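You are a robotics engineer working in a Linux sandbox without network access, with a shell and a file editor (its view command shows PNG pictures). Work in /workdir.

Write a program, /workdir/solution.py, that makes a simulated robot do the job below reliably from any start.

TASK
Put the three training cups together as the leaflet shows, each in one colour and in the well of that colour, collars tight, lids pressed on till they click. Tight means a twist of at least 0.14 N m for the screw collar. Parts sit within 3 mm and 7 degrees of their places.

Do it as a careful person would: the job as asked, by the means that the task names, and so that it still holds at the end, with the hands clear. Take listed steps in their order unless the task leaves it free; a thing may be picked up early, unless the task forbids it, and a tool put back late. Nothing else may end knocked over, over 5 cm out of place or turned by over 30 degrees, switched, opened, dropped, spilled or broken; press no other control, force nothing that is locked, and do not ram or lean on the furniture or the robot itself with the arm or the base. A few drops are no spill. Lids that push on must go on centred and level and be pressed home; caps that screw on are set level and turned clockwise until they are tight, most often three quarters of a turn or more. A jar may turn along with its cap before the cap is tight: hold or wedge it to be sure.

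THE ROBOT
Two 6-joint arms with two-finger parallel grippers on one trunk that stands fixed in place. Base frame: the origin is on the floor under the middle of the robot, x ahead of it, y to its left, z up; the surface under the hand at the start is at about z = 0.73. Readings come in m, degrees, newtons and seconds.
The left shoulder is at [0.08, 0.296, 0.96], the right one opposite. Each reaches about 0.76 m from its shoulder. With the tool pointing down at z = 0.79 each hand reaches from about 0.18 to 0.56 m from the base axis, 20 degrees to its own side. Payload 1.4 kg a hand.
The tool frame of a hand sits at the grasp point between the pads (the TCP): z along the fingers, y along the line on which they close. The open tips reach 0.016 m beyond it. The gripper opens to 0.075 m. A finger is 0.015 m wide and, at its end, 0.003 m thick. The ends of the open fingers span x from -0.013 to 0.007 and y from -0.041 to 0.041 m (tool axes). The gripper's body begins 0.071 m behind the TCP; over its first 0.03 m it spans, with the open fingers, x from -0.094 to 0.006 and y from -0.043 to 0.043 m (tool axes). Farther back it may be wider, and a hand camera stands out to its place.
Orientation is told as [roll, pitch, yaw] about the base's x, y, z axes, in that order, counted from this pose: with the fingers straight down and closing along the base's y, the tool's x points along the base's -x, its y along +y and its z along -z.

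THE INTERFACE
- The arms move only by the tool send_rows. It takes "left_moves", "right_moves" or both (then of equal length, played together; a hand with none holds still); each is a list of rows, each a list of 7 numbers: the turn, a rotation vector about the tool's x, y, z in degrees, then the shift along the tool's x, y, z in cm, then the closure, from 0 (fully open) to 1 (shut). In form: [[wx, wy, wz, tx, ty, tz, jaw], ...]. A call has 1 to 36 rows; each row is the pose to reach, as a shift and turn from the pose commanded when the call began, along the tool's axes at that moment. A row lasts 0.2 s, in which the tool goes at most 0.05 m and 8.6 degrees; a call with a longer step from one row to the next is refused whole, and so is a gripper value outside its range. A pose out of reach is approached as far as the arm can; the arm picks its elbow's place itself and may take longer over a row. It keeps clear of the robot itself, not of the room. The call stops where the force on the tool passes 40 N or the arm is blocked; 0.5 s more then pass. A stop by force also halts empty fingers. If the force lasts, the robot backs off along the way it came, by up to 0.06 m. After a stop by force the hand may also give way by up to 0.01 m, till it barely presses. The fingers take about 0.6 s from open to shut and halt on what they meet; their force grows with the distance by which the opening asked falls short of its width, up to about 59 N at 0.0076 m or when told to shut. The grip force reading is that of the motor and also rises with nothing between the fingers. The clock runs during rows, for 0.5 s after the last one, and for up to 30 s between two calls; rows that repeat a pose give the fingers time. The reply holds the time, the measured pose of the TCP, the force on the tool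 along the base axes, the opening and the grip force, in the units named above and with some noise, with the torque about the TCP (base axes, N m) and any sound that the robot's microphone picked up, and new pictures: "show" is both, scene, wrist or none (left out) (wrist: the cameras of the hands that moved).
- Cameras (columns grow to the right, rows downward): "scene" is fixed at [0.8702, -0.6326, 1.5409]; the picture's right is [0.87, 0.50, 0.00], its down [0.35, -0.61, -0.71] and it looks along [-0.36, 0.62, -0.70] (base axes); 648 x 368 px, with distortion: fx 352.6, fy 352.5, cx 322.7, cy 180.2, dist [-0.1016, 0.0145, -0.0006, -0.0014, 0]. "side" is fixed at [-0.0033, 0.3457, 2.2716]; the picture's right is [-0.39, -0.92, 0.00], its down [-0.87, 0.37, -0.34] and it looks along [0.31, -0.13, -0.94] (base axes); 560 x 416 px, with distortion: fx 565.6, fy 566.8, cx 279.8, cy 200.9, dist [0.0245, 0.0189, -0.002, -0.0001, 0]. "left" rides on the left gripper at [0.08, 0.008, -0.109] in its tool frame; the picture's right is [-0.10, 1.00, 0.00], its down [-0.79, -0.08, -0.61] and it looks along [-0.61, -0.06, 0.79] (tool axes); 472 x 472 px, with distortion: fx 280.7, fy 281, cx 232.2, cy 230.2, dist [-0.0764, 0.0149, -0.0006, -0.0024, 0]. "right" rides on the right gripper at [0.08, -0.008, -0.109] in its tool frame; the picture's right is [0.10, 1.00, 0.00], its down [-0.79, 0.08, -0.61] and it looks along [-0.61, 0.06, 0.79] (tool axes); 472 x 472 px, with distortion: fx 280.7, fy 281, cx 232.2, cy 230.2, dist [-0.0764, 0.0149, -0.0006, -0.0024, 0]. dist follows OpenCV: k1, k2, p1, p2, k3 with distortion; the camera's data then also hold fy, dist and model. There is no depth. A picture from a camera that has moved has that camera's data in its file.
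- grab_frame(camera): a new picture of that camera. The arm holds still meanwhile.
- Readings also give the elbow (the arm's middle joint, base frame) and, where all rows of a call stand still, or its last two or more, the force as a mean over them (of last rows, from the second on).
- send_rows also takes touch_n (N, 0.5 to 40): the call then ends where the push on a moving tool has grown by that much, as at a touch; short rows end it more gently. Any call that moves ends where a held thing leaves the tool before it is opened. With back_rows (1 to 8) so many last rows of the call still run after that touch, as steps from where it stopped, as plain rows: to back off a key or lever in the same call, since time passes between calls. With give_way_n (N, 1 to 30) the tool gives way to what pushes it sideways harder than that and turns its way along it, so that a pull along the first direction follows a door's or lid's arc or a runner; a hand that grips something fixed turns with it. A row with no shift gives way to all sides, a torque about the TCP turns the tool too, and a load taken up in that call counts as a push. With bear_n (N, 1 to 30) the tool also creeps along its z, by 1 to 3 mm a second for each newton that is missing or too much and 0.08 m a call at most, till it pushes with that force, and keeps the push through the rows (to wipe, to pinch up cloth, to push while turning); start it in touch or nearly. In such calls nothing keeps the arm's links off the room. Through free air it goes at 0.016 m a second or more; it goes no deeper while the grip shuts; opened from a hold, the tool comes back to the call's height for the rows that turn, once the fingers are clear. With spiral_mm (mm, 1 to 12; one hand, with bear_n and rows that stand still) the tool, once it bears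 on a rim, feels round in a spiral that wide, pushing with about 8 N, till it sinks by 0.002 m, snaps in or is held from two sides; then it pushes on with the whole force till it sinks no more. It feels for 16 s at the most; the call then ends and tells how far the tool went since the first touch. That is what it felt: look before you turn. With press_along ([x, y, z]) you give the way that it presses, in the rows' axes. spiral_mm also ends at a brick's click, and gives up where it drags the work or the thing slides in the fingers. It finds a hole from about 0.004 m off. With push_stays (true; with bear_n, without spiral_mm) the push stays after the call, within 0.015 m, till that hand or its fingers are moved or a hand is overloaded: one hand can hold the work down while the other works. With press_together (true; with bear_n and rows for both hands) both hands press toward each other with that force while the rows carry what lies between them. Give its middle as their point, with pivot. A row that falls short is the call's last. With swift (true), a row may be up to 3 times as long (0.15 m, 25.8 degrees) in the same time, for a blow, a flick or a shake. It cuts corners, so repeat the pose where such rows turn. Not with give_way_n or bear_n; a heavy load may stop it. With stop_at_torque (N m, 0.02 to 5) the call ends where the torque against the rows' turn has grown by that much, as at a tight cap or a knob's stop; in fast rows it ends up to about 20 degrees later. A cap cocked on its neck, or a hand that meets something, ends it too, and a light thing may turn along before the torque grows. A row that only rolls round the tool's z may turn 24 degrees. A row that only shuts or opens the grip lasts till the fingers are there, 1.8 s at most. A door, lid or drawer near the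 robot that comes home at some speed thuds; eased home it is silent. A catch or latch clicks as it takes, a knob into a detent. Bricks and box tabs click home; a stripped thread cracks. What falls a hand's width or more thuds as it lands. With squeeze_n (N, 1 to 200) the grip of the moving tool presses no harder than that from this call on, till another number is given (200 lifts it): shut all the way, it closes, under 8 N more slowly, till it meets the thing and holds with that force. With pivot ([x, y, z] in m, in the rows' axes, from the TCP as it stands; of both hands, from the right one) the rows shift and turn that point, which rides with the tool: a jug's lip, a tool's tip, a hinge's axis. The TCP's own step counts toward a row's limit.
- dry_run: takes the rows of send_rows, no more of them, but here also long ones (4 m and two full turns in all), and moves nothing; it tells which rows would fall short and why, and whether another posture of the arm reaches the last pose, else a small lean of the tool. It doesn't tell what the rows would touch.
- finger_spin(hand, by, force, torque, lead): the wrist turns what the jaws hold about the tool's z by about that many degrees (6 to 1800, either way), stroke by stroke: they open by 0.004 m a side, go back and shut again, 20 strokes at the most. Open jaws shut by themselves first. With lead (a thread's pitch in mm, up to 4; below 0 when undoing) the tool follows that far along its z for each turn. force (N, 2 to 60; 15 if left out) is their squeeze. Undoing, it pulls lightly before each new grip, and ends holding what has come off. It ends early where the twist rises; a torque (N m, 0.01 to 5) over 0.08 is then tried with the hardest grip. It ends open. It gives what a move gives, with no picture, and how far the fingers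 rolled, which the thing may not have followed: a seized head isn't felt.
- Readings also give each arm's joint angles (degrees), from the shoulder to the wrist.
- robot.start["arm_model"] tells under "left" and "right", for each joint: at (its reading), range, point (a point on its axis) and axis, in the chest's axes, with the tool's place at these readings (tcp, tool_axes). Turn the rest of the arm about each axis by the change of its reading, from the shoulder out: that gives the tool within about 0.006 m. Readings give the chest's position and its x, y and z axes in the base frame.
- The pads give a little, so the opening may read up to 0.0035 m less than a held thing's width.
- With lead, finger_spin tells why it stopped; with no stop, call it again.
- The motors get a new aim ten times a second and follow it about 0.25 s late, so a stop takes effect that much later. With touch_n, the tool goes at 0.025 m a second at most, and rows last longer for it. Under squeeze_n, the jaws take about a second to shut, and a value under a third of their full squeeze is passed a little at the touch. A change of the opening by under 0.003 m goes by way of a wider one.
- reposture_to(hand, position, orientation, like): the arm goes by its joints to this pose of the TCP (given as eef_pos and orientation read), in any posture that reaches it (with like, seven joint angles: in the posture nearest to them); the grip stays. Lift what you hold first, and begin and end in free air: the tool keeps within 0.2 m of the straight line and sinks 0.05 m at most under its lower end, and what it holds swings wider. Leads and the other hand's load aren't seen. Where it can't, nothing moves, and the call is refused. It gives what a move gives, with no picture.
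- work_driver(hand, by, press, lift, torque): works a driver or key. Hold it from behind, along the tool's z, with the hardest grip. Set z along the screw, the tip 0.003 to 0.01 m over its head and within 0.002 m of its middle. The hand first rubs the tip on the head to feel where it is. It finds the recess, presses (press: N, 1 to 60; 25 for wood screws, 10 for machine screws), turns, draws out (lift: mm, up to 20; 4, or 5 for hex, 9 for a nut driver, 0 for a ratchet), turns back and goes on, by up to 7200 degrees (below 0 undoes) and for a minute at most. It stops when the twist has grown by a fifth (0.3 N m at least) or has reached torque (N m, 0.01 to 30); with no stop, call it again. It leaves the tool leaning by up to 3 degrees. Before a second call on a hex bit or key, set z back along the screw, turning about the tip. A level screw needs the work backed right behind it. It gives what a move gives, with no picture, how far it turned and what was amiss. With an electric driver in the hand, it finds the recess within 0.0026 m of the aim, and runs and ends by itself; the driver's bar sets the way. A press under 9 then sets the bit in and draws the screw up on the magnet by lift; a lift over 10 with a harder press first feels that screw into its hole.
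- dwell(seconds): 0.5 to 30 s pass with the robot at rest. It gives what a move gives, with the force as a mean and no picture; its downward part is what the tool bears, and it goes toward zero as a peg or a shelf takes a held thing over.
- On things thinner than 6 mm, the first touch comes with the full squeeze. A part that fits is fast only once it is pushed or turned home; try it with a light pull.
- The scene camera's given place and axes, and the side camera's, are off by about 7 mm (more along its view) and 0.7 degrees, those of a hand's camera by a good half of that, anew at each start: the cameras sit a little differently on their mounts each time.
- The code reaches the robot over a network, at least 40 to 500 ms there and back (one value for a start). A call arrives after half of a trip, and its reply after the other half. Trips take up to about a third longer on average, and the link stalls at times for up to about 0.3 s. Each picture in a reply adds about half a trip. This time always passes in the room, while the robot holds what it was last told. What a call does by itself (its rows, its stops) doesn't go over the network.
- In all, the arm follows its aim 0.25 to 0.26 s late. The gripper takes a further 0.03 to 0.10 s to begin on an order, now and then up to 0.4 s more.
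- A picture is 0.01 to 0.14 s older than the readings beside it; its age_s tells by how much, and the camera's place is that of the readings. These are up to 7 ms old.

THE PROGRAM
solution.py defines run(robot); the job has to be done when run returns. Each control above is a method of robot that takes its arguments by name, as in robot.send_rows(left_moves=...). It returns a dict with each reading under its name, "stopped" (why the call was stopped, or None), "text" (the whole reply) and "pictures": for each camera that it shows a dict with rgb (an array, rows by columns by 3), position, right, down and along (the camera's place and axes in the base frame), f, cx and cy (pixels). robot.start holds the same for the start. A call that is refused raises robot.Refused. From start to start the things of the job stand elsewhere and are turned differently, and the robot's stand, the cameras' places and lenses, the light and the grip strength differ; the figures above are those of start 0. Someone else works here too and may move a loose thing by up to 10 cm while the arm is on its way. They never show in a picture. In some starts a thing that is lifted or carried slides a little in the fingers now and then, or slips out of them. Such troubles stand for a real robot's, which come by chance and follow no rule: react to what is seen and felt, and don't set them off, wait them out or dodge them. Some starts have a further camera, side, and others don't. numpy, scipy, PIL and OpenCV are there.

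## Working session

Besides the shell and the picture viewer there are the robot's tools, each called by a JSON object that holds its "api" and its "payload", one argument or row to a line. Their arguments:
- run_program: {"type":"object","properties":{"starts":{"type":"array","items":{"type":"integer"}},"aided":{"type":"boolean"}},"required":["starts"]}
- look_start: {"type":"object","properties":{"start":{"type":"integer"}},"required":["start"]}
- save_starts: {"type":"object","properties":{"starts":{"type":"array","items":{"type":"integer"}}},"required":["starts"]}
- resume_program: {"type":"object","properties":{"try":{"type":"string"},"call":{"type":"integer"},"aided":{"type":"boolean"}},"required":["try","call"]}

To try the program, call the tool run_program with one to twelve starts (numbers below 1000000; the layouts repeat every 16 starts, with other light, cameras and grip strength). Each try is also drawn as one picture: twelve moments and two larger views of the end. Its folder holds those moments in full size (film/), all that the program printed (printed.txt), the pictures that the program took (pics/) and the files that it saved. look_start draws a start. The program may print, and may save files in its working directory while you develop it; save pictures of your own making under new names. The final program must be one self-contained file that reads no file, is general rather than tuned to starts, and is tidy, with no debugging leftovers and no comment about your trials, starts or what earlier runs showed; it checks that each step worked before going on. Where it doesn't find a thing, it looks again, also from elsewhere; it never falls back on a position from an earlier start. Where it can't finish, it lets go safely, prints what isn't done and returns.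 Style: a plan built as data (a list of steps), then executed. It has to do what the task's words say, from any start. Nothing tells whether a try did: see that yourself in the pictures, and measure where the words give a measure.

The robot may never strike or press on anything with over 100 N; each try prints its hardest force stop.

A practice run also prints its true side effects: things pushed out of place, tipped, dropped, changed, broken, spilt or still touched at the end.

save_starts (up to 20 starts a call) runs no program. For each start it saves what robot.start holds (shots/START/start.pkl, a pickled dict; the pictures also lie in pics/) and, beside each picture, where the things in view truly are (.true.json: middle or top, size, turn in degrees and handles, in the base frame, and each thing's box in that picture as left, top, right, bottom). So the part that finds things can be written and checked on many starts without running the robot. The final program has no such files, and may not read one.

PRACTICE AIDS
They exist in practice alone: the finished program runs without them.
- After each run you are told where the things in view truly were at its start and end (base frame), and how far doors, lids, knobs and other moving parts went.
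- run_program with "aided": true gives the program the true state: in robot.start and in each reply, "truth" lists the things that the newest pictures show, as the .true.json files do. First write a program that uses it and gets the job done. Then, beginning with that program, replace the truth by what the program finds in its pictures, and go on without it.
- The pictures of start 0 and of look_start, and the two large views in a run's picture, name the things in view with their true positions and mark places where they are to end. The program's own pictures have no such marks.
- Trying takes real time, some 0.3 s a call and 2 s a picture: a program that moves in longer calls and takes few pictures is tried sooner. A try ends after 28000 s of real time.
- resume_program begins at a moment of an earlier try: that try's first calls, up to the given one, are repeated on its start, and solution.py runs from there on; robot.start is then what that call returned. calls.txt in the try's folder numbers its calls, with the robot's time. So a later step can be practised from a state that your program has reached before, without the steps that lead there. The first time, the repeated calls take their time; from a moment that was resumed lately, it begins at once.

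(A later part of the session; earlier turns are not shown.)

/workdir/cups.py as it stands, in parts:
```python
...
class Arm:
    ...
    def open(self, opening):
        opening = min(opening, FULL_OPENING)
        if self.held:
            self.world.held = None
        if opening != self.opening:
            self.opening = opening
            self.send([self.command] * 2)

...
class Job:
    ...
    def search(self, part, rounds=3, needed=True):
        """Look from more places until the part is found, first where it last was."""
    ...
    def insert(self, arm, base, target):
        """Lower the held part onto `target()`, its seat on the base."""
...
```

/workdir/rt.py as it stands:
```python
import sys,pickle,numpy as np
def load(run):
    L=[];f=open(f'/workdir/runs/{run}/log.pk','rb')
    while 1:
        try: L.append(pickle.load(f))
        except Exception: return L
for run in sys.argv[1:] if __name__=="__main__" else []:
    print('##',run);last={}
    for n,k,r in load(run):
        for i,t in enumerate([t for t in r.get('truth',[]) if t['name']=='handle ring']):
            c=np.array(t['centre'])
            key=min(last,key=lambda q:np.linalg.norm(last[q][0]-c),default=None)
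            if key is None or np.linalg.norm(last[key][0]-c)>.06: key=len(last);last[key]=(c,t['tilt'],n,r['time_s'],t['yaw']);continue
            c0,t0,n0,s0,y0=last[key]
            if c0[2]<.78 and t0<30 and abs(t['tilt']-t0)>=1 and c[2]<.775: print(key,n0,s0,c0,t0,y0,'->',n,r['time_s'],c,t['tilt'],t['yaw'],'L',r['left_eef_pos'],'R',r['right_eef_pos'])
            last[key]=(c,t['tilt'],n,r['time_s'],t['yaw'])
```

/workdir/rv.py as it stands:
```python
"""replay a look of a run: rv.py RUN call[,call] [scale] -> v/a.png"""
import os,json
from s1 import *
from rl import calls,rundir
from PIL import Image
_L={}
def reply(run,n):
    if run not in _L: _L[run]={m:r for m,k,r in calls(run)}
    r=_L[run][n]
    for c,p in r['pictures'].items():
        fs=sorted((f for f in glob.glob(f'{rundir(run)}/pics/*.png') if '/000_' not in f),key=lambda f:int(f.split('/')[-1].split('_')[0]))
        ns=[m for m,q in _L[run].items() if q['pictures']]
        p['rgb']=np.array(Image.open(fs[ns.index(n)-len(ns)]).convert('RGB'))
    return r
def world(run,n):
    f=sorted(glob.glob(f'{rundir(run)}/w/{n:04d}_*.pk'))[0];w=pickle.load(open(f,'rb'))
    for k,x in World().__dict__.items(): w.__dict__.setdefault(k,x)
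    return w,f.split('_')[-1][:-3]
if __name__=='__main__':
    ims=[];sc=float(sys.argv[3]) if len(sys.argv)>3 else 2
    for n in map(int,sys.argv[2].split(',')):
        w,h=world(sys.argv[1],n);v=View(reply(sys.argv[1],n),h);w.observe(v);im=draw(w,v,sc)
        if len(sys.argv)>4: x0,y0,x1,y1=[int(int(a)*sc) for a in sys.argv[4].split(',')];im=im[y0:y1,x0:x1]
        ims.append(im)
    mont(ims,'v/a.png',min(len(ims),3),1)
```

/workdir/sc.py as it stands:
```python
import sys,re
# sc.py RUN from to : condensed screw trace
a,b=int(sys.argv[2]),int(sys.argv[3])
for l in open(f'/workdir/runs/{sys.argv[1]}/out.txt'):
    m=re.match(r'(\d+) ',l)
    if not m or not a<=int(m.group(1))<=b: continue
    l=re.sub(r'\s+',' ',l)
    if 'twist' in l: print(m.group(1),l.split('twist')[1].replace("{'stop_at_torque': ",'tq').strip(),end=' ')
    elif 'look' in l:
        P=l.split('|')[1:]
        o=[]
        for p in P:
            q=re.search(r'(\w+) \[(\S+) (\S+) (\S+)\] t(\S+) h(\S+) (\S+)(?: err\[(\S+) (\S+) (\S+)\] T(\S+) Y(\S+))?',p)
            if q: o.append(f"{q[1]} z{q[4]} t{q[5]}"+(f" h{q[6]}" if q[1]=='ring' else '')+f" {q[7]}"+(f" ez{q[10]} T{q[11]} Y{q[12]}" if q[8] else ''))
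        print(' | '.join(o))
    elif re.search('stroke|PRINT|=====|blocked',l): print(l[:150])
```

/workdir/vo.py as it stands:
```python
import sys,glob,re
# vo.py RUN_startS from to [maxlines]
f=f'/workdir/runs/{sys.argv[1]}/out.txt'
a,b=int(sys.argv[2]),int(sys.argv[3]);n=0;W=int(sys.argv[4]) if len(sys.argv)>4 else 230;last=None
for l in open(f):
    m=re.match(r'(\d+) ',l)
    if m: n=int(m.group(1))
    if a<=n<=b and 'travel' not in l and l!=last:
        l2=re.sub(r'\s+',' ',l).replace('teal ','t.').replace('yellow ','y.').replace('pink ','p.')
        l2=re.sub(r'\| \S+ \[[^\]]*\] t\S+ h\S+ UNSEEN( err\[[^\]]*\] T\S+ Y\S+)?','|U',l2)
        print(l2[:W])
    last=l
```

```bash
cd /workdir && python3 - <<'EOF'
from rt import load
import numpy as np
for run,n in (('024_start4',209),('024_start10',242),('024_start13',256),('024_start14',236),('024_start15',258),('024_start14',47)):
    L=load(run)
    for m,k,r in L:
        if n-2<=m<=n+1:
            s='left' if 'left_moves' in k else 'right'
            print(run,m,s,len(k[s+'_moves']),'jaw %.2f'%k[s+'_moves'][-1][6],{a:b for a,b in k.items() if 'moves' not in a},'w',r[s+'_gripper_width'],'g',r[s+'_grip_force'],r[s+'_contact_force'],r['time_s'])
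EOF
for a in "10 238 244" "13 252 258" "14 232 238" "15 254 260" "14 42 50"; do python3 vo.py 024_start$a 200;echo; done
```

```text
024_start4 207 right 20 jaw 0.45 {} w 0.0418 g 0.1 [-3.0, 0.3, -0.3] 609.3
024_start4 208 right 9 jaw 0.45 {} w 0.0418 g 0.0 [2.2, -0.1, -0.2] 611.8
024_start4 209 right 2 jaw 1.00 {'squeeze_n': 15} w 0.0239 g 14.3 [-0.9, 0.0, -0.7] 614.1
024_start4 210 right 2 jaw 0.52 {} w 0.0358 g 0.1 [-1.0, -0.6, -0.2] 615.4
024_start10 240 right 9 jaw 0.45 {} w 0.0409 g 0.0 [-0.3, 0.0, -0.6] 679.5
024_start10 241 right 9 jaw 0.45 {} w 0.0409 g 0.1 [1.0, 0.0, -0.4] 681.9
024_start10 242 right 2 jaw 1.00 {'squeeze_n': 15} w 0.0213 g 10.8 [-0.4, -0.1, 0.9] 684.1
024_start10 243 right 2 jaw 0.56 {} w 0.0336 g 0.0 [0.1, 0.2, -0.4] 685.3
024_start13 254 right 9 jaw 0.45 {} w 0.0418 g 0.2 [0.1, -0.7, -0.5] 724.9
024_start13 255 right 9 jaw 0.45 {} w 0.0418 g 0.0 [-2.5, 0.6, 0.3] 727.2
024_start13 256 right 2 jaw 1.00 {'squeeze_n': 15} w 0.0 g 0.0 [1.5, -1.1, 0.1] 730.6
024_start13 257 right 2 jaw 0.84 {} w 0.0123 g 0.1 [-0.1, 0.1, 0.9] 731.8
024_start14 234 left 9 jaw 0.45 {} w 0.0418 g 0.0 [-1.5, 1.9, -1.2] 691.1
024_start14 235 left 9 jaw 0.45 {} w 0.0418 g 0.1 [0.1, -0.2, -0.8] 693.6
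024_start14 236 left 2 jaw 1.00 {'squeeze_n': 15} w 0.024 g 8.7 [-1.1, 0.3, 0.4] 695.9
024_start14 237 left 2 jaw 0.52 {} w 0.0362 g 0.0 [0.9, -1.0, -0.5] 697.0
024_start15 256 right 20 jaw 0.45 {} w 0.0414 g 0.0 [-1.2, -0.3, 0.1] 703.0
024_start15 257 right 9 jaw 0.45 {} w 0.0414 g 0.1 [-1.2, 0.3, 0.3] 705.4
024_start15 258 right 2 jaw 1.00 {'squeeze_n': 15} w 0.0236 g 9.1 [0.3, 0.4, 0.5] 707.5
024_start15 259 right 2 jaw 0.53 {} w 0.036 g 0.2 [0.0, 1.0, 0.0] 708.5
024_start14 45 left 9 jaw 0.00 {} w 0.0749 g 0.1 [-1.3, 0.9, -0.2] 124.2
024_start14 46 left 9 jaw 0.00 {} w 0.0749 g 0.1 [5.7, -0.1, -1.0] 126.6
024_start14 47 left 2 jaw 1.00 {'squeeze_n': 15} w 0.0002 g 40.8 [-2.1, 0.3, 0.3] 132.0
024_start14 48 left 2 jaw 0.84 {} w 0.012 g 0.1 [-0.7, -0.1, 0.3] 133.2
238 672s !! hardest press of base, trunk or arm so far: 45 N 
238 672s look r | spout [609.8 -105.7 741.0] t0.3 h-48 q0.74/132 err[4.7 -2.7 0.0] T0 Y-162.0 |U 
239 677s !! hardest press of base, trunk or arm so far: 45 N 
239 677s creep [-0.6 -1.5 1.5] [0.1 0.4 -0.1] F [0.1, 0.6, -1.0] 
240 680s !! hardest press of base, trunk or arm so far: 45 N 
240 680s creep [1.1 0.1 4.0] [0.3 0.0 0.0] F [-0.3, 0.0, -0.6] 
241 682s !! hardest press of base, trunk or arm so far: 45 N 
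241 682s creep [-1.0 0.1 1.2] [0.2 0.3 -0.1] F [1.0, 0.0, -0.4] 
242 684s !! hardest press of base, trunk or arm so far: 45 N 
242 684s PRINT put a spout on the y.cup: the right hand did not get the grip it meant to 
243 685s !! hardest press of base, trunk or arm so far: 45 N 
244 688s !! hardest press of base, trunk or arm so far: 45 N 
244 688s plan t spout [609.8 -105.7 741.0] t0.3 h-48 q0.74/132 err[3.7 -1.7 0.0] T0 Y-166.0 r [602.4 -107.2 778.3] q[-3 96 6] d0.418 lean45 b45 w16 c0.4 -> False 

252 720s creep [-1.6 -0.5 -0.9] [0.1 0.5 -0.1] F [0.6, 0.4, -0.2] 
253 722s creep [-1.7 0.7 -2.6] [0.1 0.2 0.2] F [1.8, 0.1, -0.8] 
254 725s creep [2.2 1.4 1.7] [0.2 -0.4 0.1] F [0.1, -0.7, -0.5] 
255 727s creep [0.4 0.3 0.3] [-0.0 -0.0 -0.1] F [-2.5, 0.6, 0.3] 
256 731s PRINT put a spout on the p.cup: the right hand did not get the grip it meant to 
258 734s plan t spout [558.6 -334.7 741.2] t0.1 h172 q0.86/124 err[-22.4 -4.7 0.2] T0 Y-144.0 r [554.1 -334.1 781.2] q[32 91 4] d0.439 lean20 b20 w16 c0.0 -> False 

232 686s creep [-1.7 -0.6 -0.2] [-0.0 0.0 -0.1] F [-0.6, -0.5, 0.5] 
233 689s creep [-1.3 1.0 -0.5] [0.1 0.3 -0.1] F [1.9, -0.5, -0.5] 
234 691s creep [1.1 -0.3 2.5] [-0.1 -0.1 -0.1] F [-1.5, 1.9, -1.2] 
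235 694s creep [-1.4 -1.7 1.2] [-0.3 -0.2 -0.2] F [0.1, -0.2, -0.8] 
236 696s PRINT put a spout on the t.cup: the left hand did not get the grip it meant to 
238 699s plan t spout [458.9 -194.2 740.7] t0.4 h-9 q0.76/132 err[6.8 1.9 -0.3] T0 Y-99.0 l [454.3 -188.1 778.0] q[ 8 88 -2] d0.468 lean45 b45 w16 c0.4 -> False 

254 698s !! hardest press of base, trunk or arm so far: 39 N 
255 698s !! hardest press of base, trunk or arm so far: 39 N 
255 698s look r | spout [511.5 -179.0 741.0] t0.2 h-69 q0.81/132 err[-1.5 -5.0 0.0] T0 Y-6.0 | p.cup [503.3 -8.8 748.1] t0.7 h-29 q0.85/100 err[-1.6 -3.4 0.1] T0 Y-157.0 
256 703s !! hardest press of base, trunk or arm so far: 39 N 
256 703s creep [-2.0 0.5 -0.6] [0.1 0.4 -0.0] F [-1.2, -0.3, 0.1] 
257 705s !! hardest press of base, trunk or arm so far: 39 N 
257 705s creep [-0.6 -0.1 2.0] [-0.1 -0.0 -0.0] F [-1.2, 0.3, 0.3] 
258 708s !! hardest press of base, trunk or arm so far: 39 N 
258 708s PRINT put a spout on the p.cup: the right hand did not get the grip it meant to 
259 708s !! hardest press of base, trunk or arm so far: 39 N 
260 711s !! hardest press of base, trunk or arm so far: 39 N 
260 711s plan t spout [511.5 -179.0 741.0] t0.2 h-69 q0.81/132 err[-1.5 -6.0 0.0] T0 Y-6.0 r [506.0 -181.2 780.1] q[ 8 86 -6] d0.363 lean30 b30 w16 c0.1 -> False 

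42 114s look l | p.ring [729.2 223.9 790.4] t7.1 h18 q0.81/194 err[5.1 4.7 2.1] T7 Y18.0 
43 119s creep [-2.0 -0.9 -5.1] [0.1 0.6 -0.1] F [-6.7, 0.3, -0.1] 
44 122s creep [-2.4 -0.1 -2.6] [0.0 0.3 0.1] F [-1.0, 0.2, 0.5] 
45 124s creep [1.3 -0.9 3.8] [0.1 -0.2 -0.0] F [-1.3, 0.9, -0.2] 
46 127s creep [0.1 -0.3 0.0] [-0.2 0.1 0.0] F [5.7, -0.1, -1.0] 
47 132s PRINT recover the left hand did not get the grip it meant to 
49 135s PRINT moving away t.collar 
49 135s NOPLAN t.collar [735.3 -120.8 739.7] t22.5 h9 UNSEEN err[8.0 3.2 0.3] T22 Y-158.0 
49 135s plan s t.collar [735.3 -120.8 739.7] t22.5 h9 UNSEEN err[8.0 3.2 0.3] T22 Y-158.0 r [733.8 -123.9 758.3] q[19 82 -7] d0.515 lean52 b73 w52 c3.7 -> False 
```

```bash
cd /workdir && grep -hE " plan | placing " runs/024_*/out.txt | grep -oE "[lr] \[[^]]*\] q\[[^]]*\] d[0-9.]+ lean[0-9]+( b[0-9]+ w[0-9]+)?" | awk '{match($0,/lean[0-9]+/); l=substr($0,RSTART+4,RLENGTH-4); if (l+0>=56) print l, $0}' | sort -n | cut -c1-100; cat s12.py s13.py
```

```text
56 l [457.2 193.9 878.7] q[-23  91   0] d0.233 lean56
56 r [681.7 -158.8 783.4] q[ 20  45 -59] d0.492 lean56 b90 w4
58 r [346.0 -149.6 768.9] q[-45  46 -37] d0.171 lean58
58 r [459.7 92.8 860.8] q[-18  89   0] d0.365 lean58
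59 r [341.5 295.2 783.2] q[-15  83 -35] d0.451 lean59
60 l [411.5 -26.7 812.2] q[ 49 150 -84] d0.450 lean60
60 l [455.7 188.4 813.2] q[49 32 73] d0.406 lean60
60 r [328.8 -61.5 770.2] q[-66  71 -12] d0.165 lean60
60 r [450.6 36.8 855.1] q[-28  85  -2] d0.315 lean60
60 r [451.8 127.0 876.4] q[-16  93   2] d0.381 lean60
61 r [415.2 -113.7 813.2] q[15 29 98] d0.330 lean61
61 r [423.9 -96.2 812.0] q[53 31 69] d0.418 lean61
61 r [447.8 -58.9 878.6] q[-31  92   1] d0.258 lean61
61 r [448.0 31.4 879.3] q[-26  85  -3] d0.311 lean61
61 r [449.1 35.4 878.2] q[-26  85  -3] d0.313 lean61
61 r [449.8 -66.1 878.7] q[-30  91   1] d0.258 lean61
63 r [459.3 184.9 876.3] q[-14  93   2] d0.421 lean63
65 l [412.9 66.1 812.5] q[ 62 152 -64] d0.439 lean65
65 l [458.6 241.1 813.0] q[ 31 155 -84] d0.367 lean65
65 r [448.1 -62.3 853.9] q[-46  91   0] d0.238 lean65
66 l [462.8 157.2 811.6] q[ 64 153 -63] d0.445 lean66
70 r [452.3 -59.9 874.7] q[-50  99   3] d0.233 lean70
72 r [496.4 -13.8 852.7] q[-51  94   1] d0.288 lean72
74 r [454.3 32.6 813.0] q[-49 136  17] d0.319 lean74
76 l [407.5 152.2 809.3] q[-72  35 -18] d0.193 lean76
90 l [314.1 -333.4 784.7] q[-65  56 -90] d0.460 lean90
90 l [315.6 -193.5 784.9] q[-70  27  89] d0.437 lean90
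90 l [325.7 343.2 785.0] q[ 78 168 -88] d0.309 lean90
90 l [333.5 204.0 784.8] q[81  9 89] d0.324 lean90
90 r [310.2 306.5 785.0] q[-66  69  90] d0.450 lean90
91 r [305.2 402.9 785.0] q[-43  81 -91] d0.511 lean91
91 r [312.3 305.1 784.9] q[-67  67  90] d0.453 lean91
91 r [338.0 301.8 784.8] q[-69  50 -89] d0.446 lean91
from s9 import *
t0=time.time()
for s in sys.argv[1].split(','):
    w=survey(s);print('==',s,int(s)%16);T0=time.time()
    for p in w.parts[1:]:
        if p.pose is None: continue
        c=(p.index-1)%3;seat=w.well(c)@shift(z=SEAT[p.kind])
        goals=[(seat@spin(a*DEG),0 if abs(a-90)<20 else 4) for a in range(0,180,15)] if p.kind=='ring' else [(seat,0)]
        for n in range(4):
            t0=time.time();pl=Planner(w,p);tr=pl.transfer(p,goals,clear_height(p));sl=''
            if tr is None:
                ct=pl.can_take(p);sl='SLANT ct%d'%ct
                nb=[str(o) for o in sorted(w.loose(),key=lambda o:np.linalg.norm(o.middle-p.middle))[1:5] if o is not w.holder and not o.fitted and Planner(w,p,o).can_take(p)]
                sl+=str(nb)
                try: tr=pl.slanted(p)
                except Trouble as e: print('  FAIL',sl,e,np.round(p.pose[:3,3],3),round(tilt_of(p.pose)/DEG));break
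            side,g,place,cost=tr
            done=place is None
            if cost>5 or n or sl: print('  ',sl,p,np.round(p.pose[:3,3],3),'t%.0f'%(tilt_of(p.pose)/DEG),desc(side,p.pose@g.pose),'b%.0f'%(math.acos(-g.pose[2,2])/DEG),'w%.0f'%(g.width*1000),'c%.1f'%cost,'sl%.0f'%(math.asin(g.swivel[1])/DEG),'blind'*int(g.blind),'goal' if done else np.round(place[:3,3],2),'%.1fs'%(time.time()-t0))
            if not done: p.pose=place if p.kind in('ring','cup') else shift(*place[:2,3],w.ground(place[:3,3]))
            if done: break
        p.pose=seat@spin(math.pi/2);p.fitted=True
from s9 import *
class J(Job):
    def __init__(s,w): s.world=w
for s in sys.argv[1].split(','):
    w=survey(s);j=J(w);t0=time.time();w.workplace=Part('board',None,16,w.holder.pose) if not hasattr(w,'workplace') else w.workplace
    print('==',s,int(s)%16)
    for p in w.parts[4:]:
        if p.pose is not None and j.shut_in(p):
            t0=time.time();pl=Planner(w,p);tr=pl.transfer(p,j.goals(p.kind,1),clear_height(p),False);sl=''
            if tr is None:
                sl='SLANT %s'%j.in_the_way(p)
                try: tr=pl.slanted(p)
                except Trouble as e: print('  FAIL',p,sl);continue
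            side,g,place,cost=tr
            print('  ',sl,p,np.round(p.pose[:3,3],3),'t%.0f'%(tilt_of(p.pose)/DEG),desc(side,p.pose@g.pose),'b%.0f'%(math.acos(-g.pose[2,2])/DEG),'w%.0f'%(g.width*1000),'c%.1f'%cost,'sl%.0f'%(math.asin(g.swivel[1])/DEG),'blind'*int(g.blind),place is not None and np.round(place[:3,3],2),'%.1fs'%(time.time()-t0))
```

```bash
cd /workdir && python3 vo.py 024_start15 732 808 250 | grep -v hardest; echo; python3 vo.py 024_start14 755 764 200
```

```text
732 1829s look l | y.lid [505.1 86.0 851.6] t1.9 h165 q0.84/52 err[-0.3 -2.6 0.1] T0 Y-176.0 |U 
732 1829s ===== 21 set the lid on the p.cup real 2407 cpu 169 
732 1829s plan t p.lid [709.7 -198.7 741.9] t1.7 h128 UNSEEN err[0.2 -5.6 1.4] T0 Y-35.0 r [701.2 -199.5 767.3] q[-2 92 1] d0.468 lean52 b50 w50 c1.1 -> False 
736 1840s look r | p.lid [709.7 -198.7 741.9] t1.7 h128 q0.90/80 err[0.2 -5.5 1.4] T0 Y-35.0 |U 
737 1844s creep [-0.1 -0.5 -4.7] [0.0 0.3 -0.1] F [-1.8, -0.2, 0.3] 
738 1847s creep [1.4 0.8 3.0] [0.0 -0.3 -0.1] F [-2.3, 0.3, 0.2] 
739 1849s creep [-1.4 -0.8 -0.7] [-0.0 0.1 0.0] F [1.7, 0.1, -0.7] 
740 1852s creep [2.8 -0.9 6.3] [0.1 -0.3 0.1] F [-1.6, -0.4, 0.3] 
740 1852s PRINT set the lid on the p.cup: something is in the way of the right hand 
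742 1855s plan t p.lid [709.7 -198.7 741.9] t1.7 h128 q0.90/80 err[0.2 -5.5 1.4] T0 Y-35.0 r [701.4 -199.5 762.3] q[-2 92 1] d0.469 lean52 b50 w50 c1.1 -> False 
744 1857s look r | p.lid [709.7 -198.7 741.9] t1.7 h127 q0.79/80 err[0.3 -5.5 1.4] T0 Y-35.0 |U 
745 1862s creep [-0.8 0.8 -2.9] [0.1 0.2 0.1] F [-1.9, -0.3, 0.7] 
746 1864s creep [-0.5 0.6 -0.2] [0.1 0.1 0.1] F [1.4, 0.4, -0.6] 
747 1867s closed 49.5 
749 1870s look r | p.lid [704.9 -200.3 765.8] t0.6 h127 q0.95/56 err[-1.0 -6.2 1.3] T1 Y-35.0 |U grip [0.4 0.1 -1.3] [0.4 0.8 0.8] w49.5 
749 1870s placing r [499.2 -12.0 877.6] q[-5 93 2] d0.362 lean51 
751 1876s look r | p.lid [507.3 -10.6 899.0] t0.8 h150 q0.95/56 err[-0.5 -3.5 0.5] T1 Y-12.0 | p.collar [506.0 -8.9 833.0] t0.1 h32 q0.81/68 err[-0.0 -3.9 0.5] T0 Y-21.0 grip [0.8 0.2 -1.6] [0.2 1.1 0.8] w49.5 
752 1879s creep [0.3 -1.1 -1.9] [-0.0 0.1 0.1] F [0.4, 0.5, -0.8] 
753 1880s look r | p.lid [505.2 -7.4 887.8] t0.1 h150 q0.94/56 err[-0.7 -3.4 0.3] T0 Y-12.0 | p.collar [506.0 -8.9 833.0] t0.2 h32 q0.79/68 err[-0.0 -3.9 0.5] T0 Y-21.0 grip [1.0 0.2 -1.8] [0.2 1.4 0.9] w49.5 
754 1883s creep [-0.4 -1.7 -0.1] [-0.2 -0.1 -0.1] F [-0.2, 0.8, -0.1] 
755 1884s look r | p.lid [505.5 -6.0 866.8] t0.2 h150 q0.94/49 err[-0.5 -4.0 0.3] T0 Y-12.0 | p.collar [506.1 -9.0 833.0] t0.2 h32 q0.74/65 err[0.1 -4.0 0.5] T0 Y-21.0 grip [1.1 0.2 -1.9] [0.2 1.4 1.0] w49.5 
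756 1886s creep [0.3 -0.6 0.9] [-0.1 -0.2 0.1] F [1.1, 0.5, -0.1] 
757 1887s look r | p.lid [506.0 -8.6 865.6] t0.3 h150 q0.95/47 err[-0.9 -3.7 0.1] T0 Y-12.0 | p.collar [506.1 -9.0 833.0] t0.2 h32 q0.73/61 err[0.0 -4.0 0.5] T0 Y-21.0 grip [1.1 0.2 -1.9] [0.3 1.4 1.0] w49.5 
758 1890s creep pace free [0.2 -0.4 -1.9] [-0.1 -0.1 -0.3] F [-1.0, -0.2, 0.0] 
758 1890s let go 
761 1894s look r | p.lid [504.3 -9.0 853.2] t0.8 h151 q0.94/62 err[-1.9 -4.1 0.7] T0 Y-10.0 |U 
761 1894s ===== 22 press the p.lid till it clicks real 2464 cpu 172 
761 1894s stroke left [25.0 -30.0 -30.0] 
765 1907s look l | p.lid [505.0 -9.1 852.3] t0.1 h151 q0.89/61 err[-1.0 -4.1 -0.2] T0 Y-10.0 |U 
766 1912s creep [1.1 -0.7 -0.1] [0.0 0.2 -0.1] F [0.5, -1.3, 1.2] 
767 1914s closed 48.9 
769 1920s let go 
772 1924s look l | p.lid [504.4 -8.9 850.0] t0.2 h150 q0.90/61 err[0.4 -4.0 -1.5] T0 Y-10.0 |U 
772 1924s ===== 23 check the t.cup real 2498 cpu 173 
775 1929s look l | t.lid [504.9 182.0 851.1] t0.2 h-45 q0.85/57 err[-0.0 -3.0 -0.4] T0 Y43.0 |U | t.ring [505.7 181.8 828.0] t0.5 h90 q0.78/49 err[0.8 -2.4 1.5] T0 Y-90.0 
775 1929s ===== 24 check the y.cup real 2502 cpu 173 
777 1932s look l | y.lid [504.6 85.9 851.3] t0.2 h164 q0.83/57 err[-0.4 -3.1 -0.2] T0 Y-176.0 |U | y.ring [505.6 85.3 828.4] t0.2 h-92 q0.76/55 err[-0.3 -3.7 1.9] T0 Y-92.0 
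777 1932s ===== 25 check the p.cup real 2506 cpu 174 
779 1935s look l | p.lid [504.1 -9.2 850.4] t0.5 h151 q0.93/53 err[-0.0 -4.1 -1.1] T0 Y-10.0 |U | p.ring [505.3 -9.7 828.2] t0.2 h79 q0.61/61 err[0.3 -4.8 1.7] T0 Y79.0 
779 1935s stroke left [25.0 10.0 -80.0] 
781 1940s look l | p.lid [503.8 -8.8 850.9] t0.6 h150 q0.85/57 err[-0.3 -3.7 -0.6] T0 Y-10.0 |U | p.ring [505.2 -9.5 828.2] t0.2 h78 q0.73/47 err[0.1 -4.5 1.7] T0 Y79.0 
781 1940s PRINT check the p.cup: the p.collar no longer sits on its cup 
784 1946s look l | p.lid [504.0 -8.6 850.8] t0.5 h151 q0.91/56 err[-0.1 -3.5 -0.7] T0 Y-10.0 |U | p.ring [505.3 -9.3 828.2] t0.2 h79 q0.58/58 err[0.2 -4.4 1.7] T0 Y79.0 
784 1946s stroke left [25.0 10.0 -80.0] 
786 1950s look l | p.lid [504.0 -8.6 850.8] t0.4 h151 q0.87/59 err[-0.1 -3.5 -0.7] T0 Y-10.0 |U | p.ring [505.2 -9.3 828.2] t0.3 h78 q0.74/45 err[0.1 -4.3 1.7] T0 Y79.0 
786 1950s PRINT check the p.cup: the p.collar no longer sits on its cup 
789 1956s look l | p.lid [504.2 -8.5 850.7] t0.3 h151 q0.93/56 err[0.1 -3.4 -0.8] T0 Y-10.0 |U | p.ring [505.4 -9.2 828.2] t0.4 h79 q0.57/59 err[0.2 -4.2 1.7] T0 Y79.0 
789 1956s stroke left [25.0 10.0 -80.0] 
791 1961s look l | p.lid [504.2 -8.6 850.6] t0.2 h151 q0.87/58 err[0.1 -3.5 -0.9] T0 Y-10.0 |U | p.ring [505.3 -9.2 828.2] t0.5 h78 q0.77/45 err[0.1 -4.2 1.7] T0 Y79.0 
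791 1961s PRINT check the p.cup: the p.collar no longer sits on its cup 
792 1963s ===== 25 check the p.cup real 2538 cpu 178 
794 1967s look l | p.lid [504.3 -8.5 850.6] t0.2 h151 q0.92/54 err[0.3 -3.5 -0.9] T0 Y-10.0 |U | p.ring [505.4 -9.2 828.2] t0.6 h79 q0.62/59 err[0.2 -4.2 1.7] T0 Y79.0 
794 1967s stroke left [25.0 10.0 -80.0] 
796 1972s look l | p.lid [504.3 -8.6 850.6] t0.2 h152 q0.86/57 err[0.2 -3.6 -0.9] T0 Y-10.0 |U | p.ring [505.4 -9.3 828.2] t0.6 h78 q0.77/45 err[0.1 -4.3 1.7] T0 Y79.0 
796 1972s PRINT check the p.cup: the p.collar no longer sits on its cup 
799 1978s look l | p.lid [504.3 -8.6 850.6] t0.2 h152 q0.92/54 err[0.3 -3.5 -0.9] T0 Y-10.0 |U | p.ring [505.5 -9.3 828.2] t0.7 h79 q0.61/59 err[0.2 -4.3 1.7] T0 Y79.0 
799 1978s stroke left [25.0 10.0 -80.0] 
801 1982s look l | p.lid [504.3 -8.7 850.5] t0.2 h152 q0.79/57 err[0.3 -3.6 -1.0] T0 Y-10.0 |U | p.ring [505.4 -9.3 828.2] t0.8 h78 q0.78/45 err[0.1 -4.3 1.7] T0 Y79.0 
801 1982s PRINT check the p.cup: the p.collar no longer sits on its cup 
804 1988s look l | p.lid [504.3 -8.6 850.5] t0.2 h152 q0.94/52 err[0.4 -3.6 -1.0] T0 Y-10.0 |U | p.ring [505.5 -9.3 828.2] t0.8 h79 q0.64/59 err[0.1 -4.3 1.7] T0 Y79.0 
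804 1988s stroke left [25.0 10.0 -80.0] 
806 1993s look l | p.lid [504.4 -8.7 850.5] t0.1 h152 q0.87/56 err[0.4 -3.7 -1.0] T0 Y-10.0 |U | p.ring [505.5 -9.3 828.2] t0.9 h78 q0.77/45 err[0.1 -4.3 1.7] T0 Y79.0 
806 1993s PRINT check the p.cup: the p.collar no longer sits on its cup 
807 1995s ===== 26 take the hands away real 2569 cpu 182 
808 2000s PRINT Not done: check the p.cup 
808 2000s END real 2572 cpu 182 
808 2000s holder [505.0 86.5 741.0] t0.1 h-0 q0.80/70 
808 2000s t.cup [505.6 180.9 748.4] t0.6 h-18 UNSEEN err[0.3 -3.7 0.4] T0 Y-16.0 
808 2000s y.cup [505.5 85.7 748.5] t0.3 h-1 UNSEEN err[0.2 -3.2 0.5] T0 Y148.0 
808 2000s p.cup [504.0 -8.5 748.2] t1.0 h-28 q0.93/34 err[0.8 -3.7 0.2] T0 Y-19.0 
808 2000s t.ring [505.8 181.4 828.0] t0.5 h90 q0.92/53 err[0.9 -2.8 1.5] T0 Y-90.0 
808 2000s y.ring [505.5 85.0 828.4] t0.2 h-92 q0.81/78 err[-0.4 -4.0 1.9] T0 Y-92.0 
808 2000s p.ring [505.5 -9.3 828.2] t0.9 h78 q0.77/45 err[0.1 -4.3 1.7] T0 Y79.0 
808 2000s spout [505.0 181.1 840.5] t0.4 h41 UNSEEN err[-0.1 -3.8 0.5] T0 Y130.0 
808 2000s spout [505.1 85.6 840.4] t0.7 h-103 UNSEEN err[-0.1 -3.5 0.4] T0 Y30.0 
808 2000s spout [505.5 -9.1 840.3] t0.6 h-58 UNSEEN err[0.7 -4.0 0.3] T0 Y139.0 
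808 2000s t.collar [505.3 181.8 832.9] t0.3 h45 UNSEEN err[0.3 -3.1 0.4] T0 Y106.0 
808 2000s y.collar [505.1 85.7 833.0] t0.3 h30 UNSEEN err[0.0 -3.3 0.5] T0 Y136.0 
808 2000s p.collar [505.1 -9.0 833.1] t0.5 h33 UNSEEN err[1.2 -4.0 0.6] T0 Y-20.0 
808 2000s t.lid [505.0 181.7 851.0] t0.4 h-45 UNSEEN err[0.1 -3.3 -0.5] T0 Y43.0 
808 2000s y.lid [505.2 86.0 851.1] t0.7 h164 q0.92/50 err[-0.0 -3.1 -0.4] T0 Y-176.0 
808 2000s p.lid [504.4 -8.7 850.5] t0.1 h152 q0.87/56 err[0.4 -3.7 -1.0] T0 Y-10.0 

755 2031s !! stopped in row 3 (right hand): the torque grew by the amount asked; the commanded pose is now the measured one 
756 2032s twist 0.00 1.00 F28 {'stop_at_torque': 0.2} True 
757 2033s regain None 
759 2037s creep [-5.2 3.6 -1.6] [0.3 0.5 0.4] F [-0.6, -0.7, 0.5] 
760 2038s look r | p.collar [510.5 -1.1 833.0] t0.2 h-1 q0.84/68 err[6.5 2.9 0.5] T0 Y-174.0 | p.ring [510.6 -1.7 828.3] t0.5 h-78 q0.82/106 err[7.7 2.1 1.8] T0 Y104.0 | p.cup [510.6 -1.9 748.3] t0.2 
761 2041s creep [-3.1 3.2 3.3] [0.3 -0.0 0.4] F [0.0, -0.6, 0.0] 
762 2044s creep [-3.3 3.0 3.6] [0.3 0.3 0.4] F [2.4, 0.8, -0.1] 
763 2046s creep [-4.2 1.0 -4.1] [-0.0 0.5 0.1] F [1.0, 1.2, 0.5] 
763 2046s PRINT screw the p.collar tight: something is in the way of the right hand 
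764 2048s stroke right [25.0 80.0 -10.0] 
```

```bash
cd /workdir && python3 - <<'EOF'
import re,glob,numpy as np
A={};S={}
for f in glob.glob('runs/024_*/out.txt'):
    since=99
    for l in open(f):
        if 'regain' in l: since=0
        m=re.search(r'creep \[(\S+) (\S+) (\S+)\]',l)
        if m:
            e=np.array([float(x) for x in m.groups()]);A.setdefault(min(since,5),[]).append(e);since+=1;S.setdefault(f,[]).append(e)
for k in sorted(A):
    e=np.array(A[k]);print(k,len(e),np.sqrt((e**2).mean(0)).round(2),np.percentile(np.linalg.norm(e[:,:2],axis=1),[50,90,99]).round(1))
for k in sorted(S): print(k,np.sqrt((np.array(S[k])**2).mean(0)).round(2))
EOF
python3 - <<'EOF'
import sys;sys.path.insert(0,'/workdir')
from rt import load
last=None
for n,k,r in load('024_start15'):
    for t in r.get('truth',[]):
        if t['name']=='handle ring' and abs(t['centre'][1]+.005)<.01 and n>640 and t['yaw']!=last: print(n,t['yaw'],end=' | ');last=t['yaw']
EOF
python3 vo.py 024_start15 655 668 200 | grep -v hardest
```

```text
0 48 [1.53 1.22 1.41] [1.  3.4 5.4]
1 47 [1.26 1.08 1.62] [1.  2.8 4.3]
2 45 [1.14 0.9  1.49] [0.9 2.4 4.1]
3 44 [1.17 0.72 1.73] [0.8 2.2 3.5]
4 44 [1.11 0.8  1.7 ] [1.1 1.9 3.3]
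5 1326 [1.06 0.79 1.99] [0.9 2.  3.2]
runs/024_start1/out.txt [0.93 0.72 1.51]
runs/024_start10/out.txt [1.06 0.65 1.84]
runs/024_start11/out.txt [0.91 0.91 1.66]
runs/024_start12/out.txt [1.16 0.84 1.69]
runs/024_start13/out.txt [1.08 0.83 2.07]
runs/024_start14/out.txt [1.25 0.99 2.26]
runs/024_start15/out.txt [1.52 0.87 3.16]
runs/024_start2/out.txt [0.78 0.76 1.47]
runs/024_start4/out.txt [1.05 0.9  1.8 ]
runs/024_start5/out.txt [0.93 0.74 1.25]
runs/024_start7/out.txt [0.97 0.63 1.49]
runs/024_start8/out.txt [1.02 0.73 1.51]
641 80.0 | 653 90.0 | 661 79.0 | 655 1651s twist 0.10 0.00 F0 {} False 
657 1655s creep [0.4 -0.7 0.3] [0.0 -0.1 -0.1] F [0.4, 0.8, 0.1] 
658 1656s look l | p.collar [504.8 -8.0 832.7] t0.2 h32 q0.79/71 err[-0.2 -4.0 0.2] T0 Y-9.0 | p.ring [504.5 -8.6 828.2] t0.5 h-79 q0.63/39 err[-0.5 -3.8 1.7] T0 Y90.0 | p.cup [504.0 -8.3 748.2] t0.2 
659 1658s closed 51.5 
663 1664s twist 0.00 0.11 F0 {} False 
665 1668s creep [-0.2 0.7 -3.8] [0.3 0.2 -0.1] F [-1.3, 1.3, 0.1] 
666 1669s look l | p.collar [505.4 -9.3 832.7] t0.2 h32 q0.82/71 err[-0.5 -4.2 0.2] T0 Y-21.0 | p.ring [505.0 -9.7 828.2] t0.5 h78 q0.74/53 err[-1.0 -3.9 1.7] T0 Y79.0 |U 
667 1672s ===== 17 set the lid on the t.cup real 2252 cpu 159 
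667 1672s plan t t.lid [454.2 -360.1 735.2] t15.5 h-114 UNSEEN err[-0.9 -4.6 -1.0] T15 Y-25.0 r [445.1 -363.2 759.6] q[-54 92 21] d0.202 lean54 b55 w50 c1.6 -> False 
```

```bash
cd /workdir && python3 sc.py 024_start15 555 667 | sed -e 's/ez[-0-9.]* //g' -e 's/cup z[0-9.]* //' -e 's/collar z[^|]*|//' | cut -c1-120 | grep -v hardest; cat mv.py; python3 mv.py 024_start15:658 024_start15:666
```

```text
555 0.00 1.00 F11 tq0.2} False  ring z828.1 t0.4 h79 q0.74/55 T0 Y-101.0 | t0.2 UNSEEN T0 Y-170.0
563 0.00 1.00 F28 tq0.2} False  ring z828.1 t0.3 h78 q0.74/55 T0 Y-101.0 | t0.3 UNSEEN T0 Y-170.0
571 0.00 1.00 F28 tq0.2} False  ring z828.1 t0.1 h76 q0.74/56 T0 Y-102.0 | t0.5 UNSEEN T0 Y-171.0
581 0.00 1.00 F28 tq0.2} False  ring z828.2 t0.0 h-125 q0.77/80 T0 Y-125.0 | t0.5 UNSEEN T0 Y166.0
589 0.00 1.00 F28 tq0.2} False  ring z828.2 t0.4 h-16 q0.82/99 T0 Y165.0 | t0.1 q0.92/33 T0 Y67.0
596 0.00 1.00 F28 tq0.2} True  ring z828.2 t0.5 h-18 q0.77/100 T0 Y164.0 | t0.1 q0.91/34 T0 Y66.0
605 0.00 0.40 F28 tq0.6000000000000001} True  ring z828.2 t0.5 h126 q0.78/50 T0 Y125.0 | t0.2 UNSEEN T0 Y28.0
614 0.00 0.37 F0 {} False  ring z828.2 t0.5 h-80 q0.61/39 T0 Y89.0 | t0.2 q0.75/37 T0 Y-8.0
622 0.00 0.10 F0 {} False  ring z828.2 t0.5 h79 q0.77/52 T0 Y79.0 | t0.2 UNSEEN T0 Y-19.0
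 ring z828.2 t0.4 h79 q0.77/48 T0 Y79.0 | t0.1 UNSEEN T0 Y-19.0
635 0.11 0.00 F0 {} False  ring z828.2 t0.5 h100 q0.58/39 T0 Y89.0 | t0.2 q0.78/37 T0 Y-8.0
643 0.00 0.10 F0 {} False  ring z828.2 t0.4 h-100 q0.76/51 T0 Y80.0 | t0.2 UNSEEN T0 Y-18.0
 ring z828.2 t0.4 h-100 q0.78/48 T0 Y80.0 | t0.2 UNSEEN T0 Y-18.0
655 0.10 0.00 F0 {} False  ring z828.2 t0.5 h-79 q0.63/39 T0 Y90.0 | t0.2 q0.81/36 T0 Y-8.0
663 0.00 0.11 F0 {} False  ring z828.2 t0.5 h78 q0.74/53 T0 Y79.0 | t0.3 UNSEEN T0 Y-19.0
667 1672s ===== 17 set the lid on the teal cup real 2252 cpu 159 
"""mv.py run:call run:call ... -> v/a.png  (env SC scale, CROP)"""
from rv import *
ims=[];sc=float(os.environ.get('SC',1.3))
for a in sys.argv[1:]:
    run,n=a.split(':');n=int(n)
    w,h=world(run,n);v=View(reply(run,n),h);w.observe(v);im=draw(w,v,sc)
    if 'CROP' in os.environ: x0,y0,x1,y1=[int(int(a)*sc) for a in os.environ['CROP'].split(',')];im=im[y0:y1,x0:x1]
    im=im.copy();cv2.putText(im,a,(3,12),0,.45,(255,255,255),1,cv2.LINE_AA);ims.append(im)
mont(ims,'v/a.png',min(len(ims),int(os.environ.get('COLS',3))),1)
```

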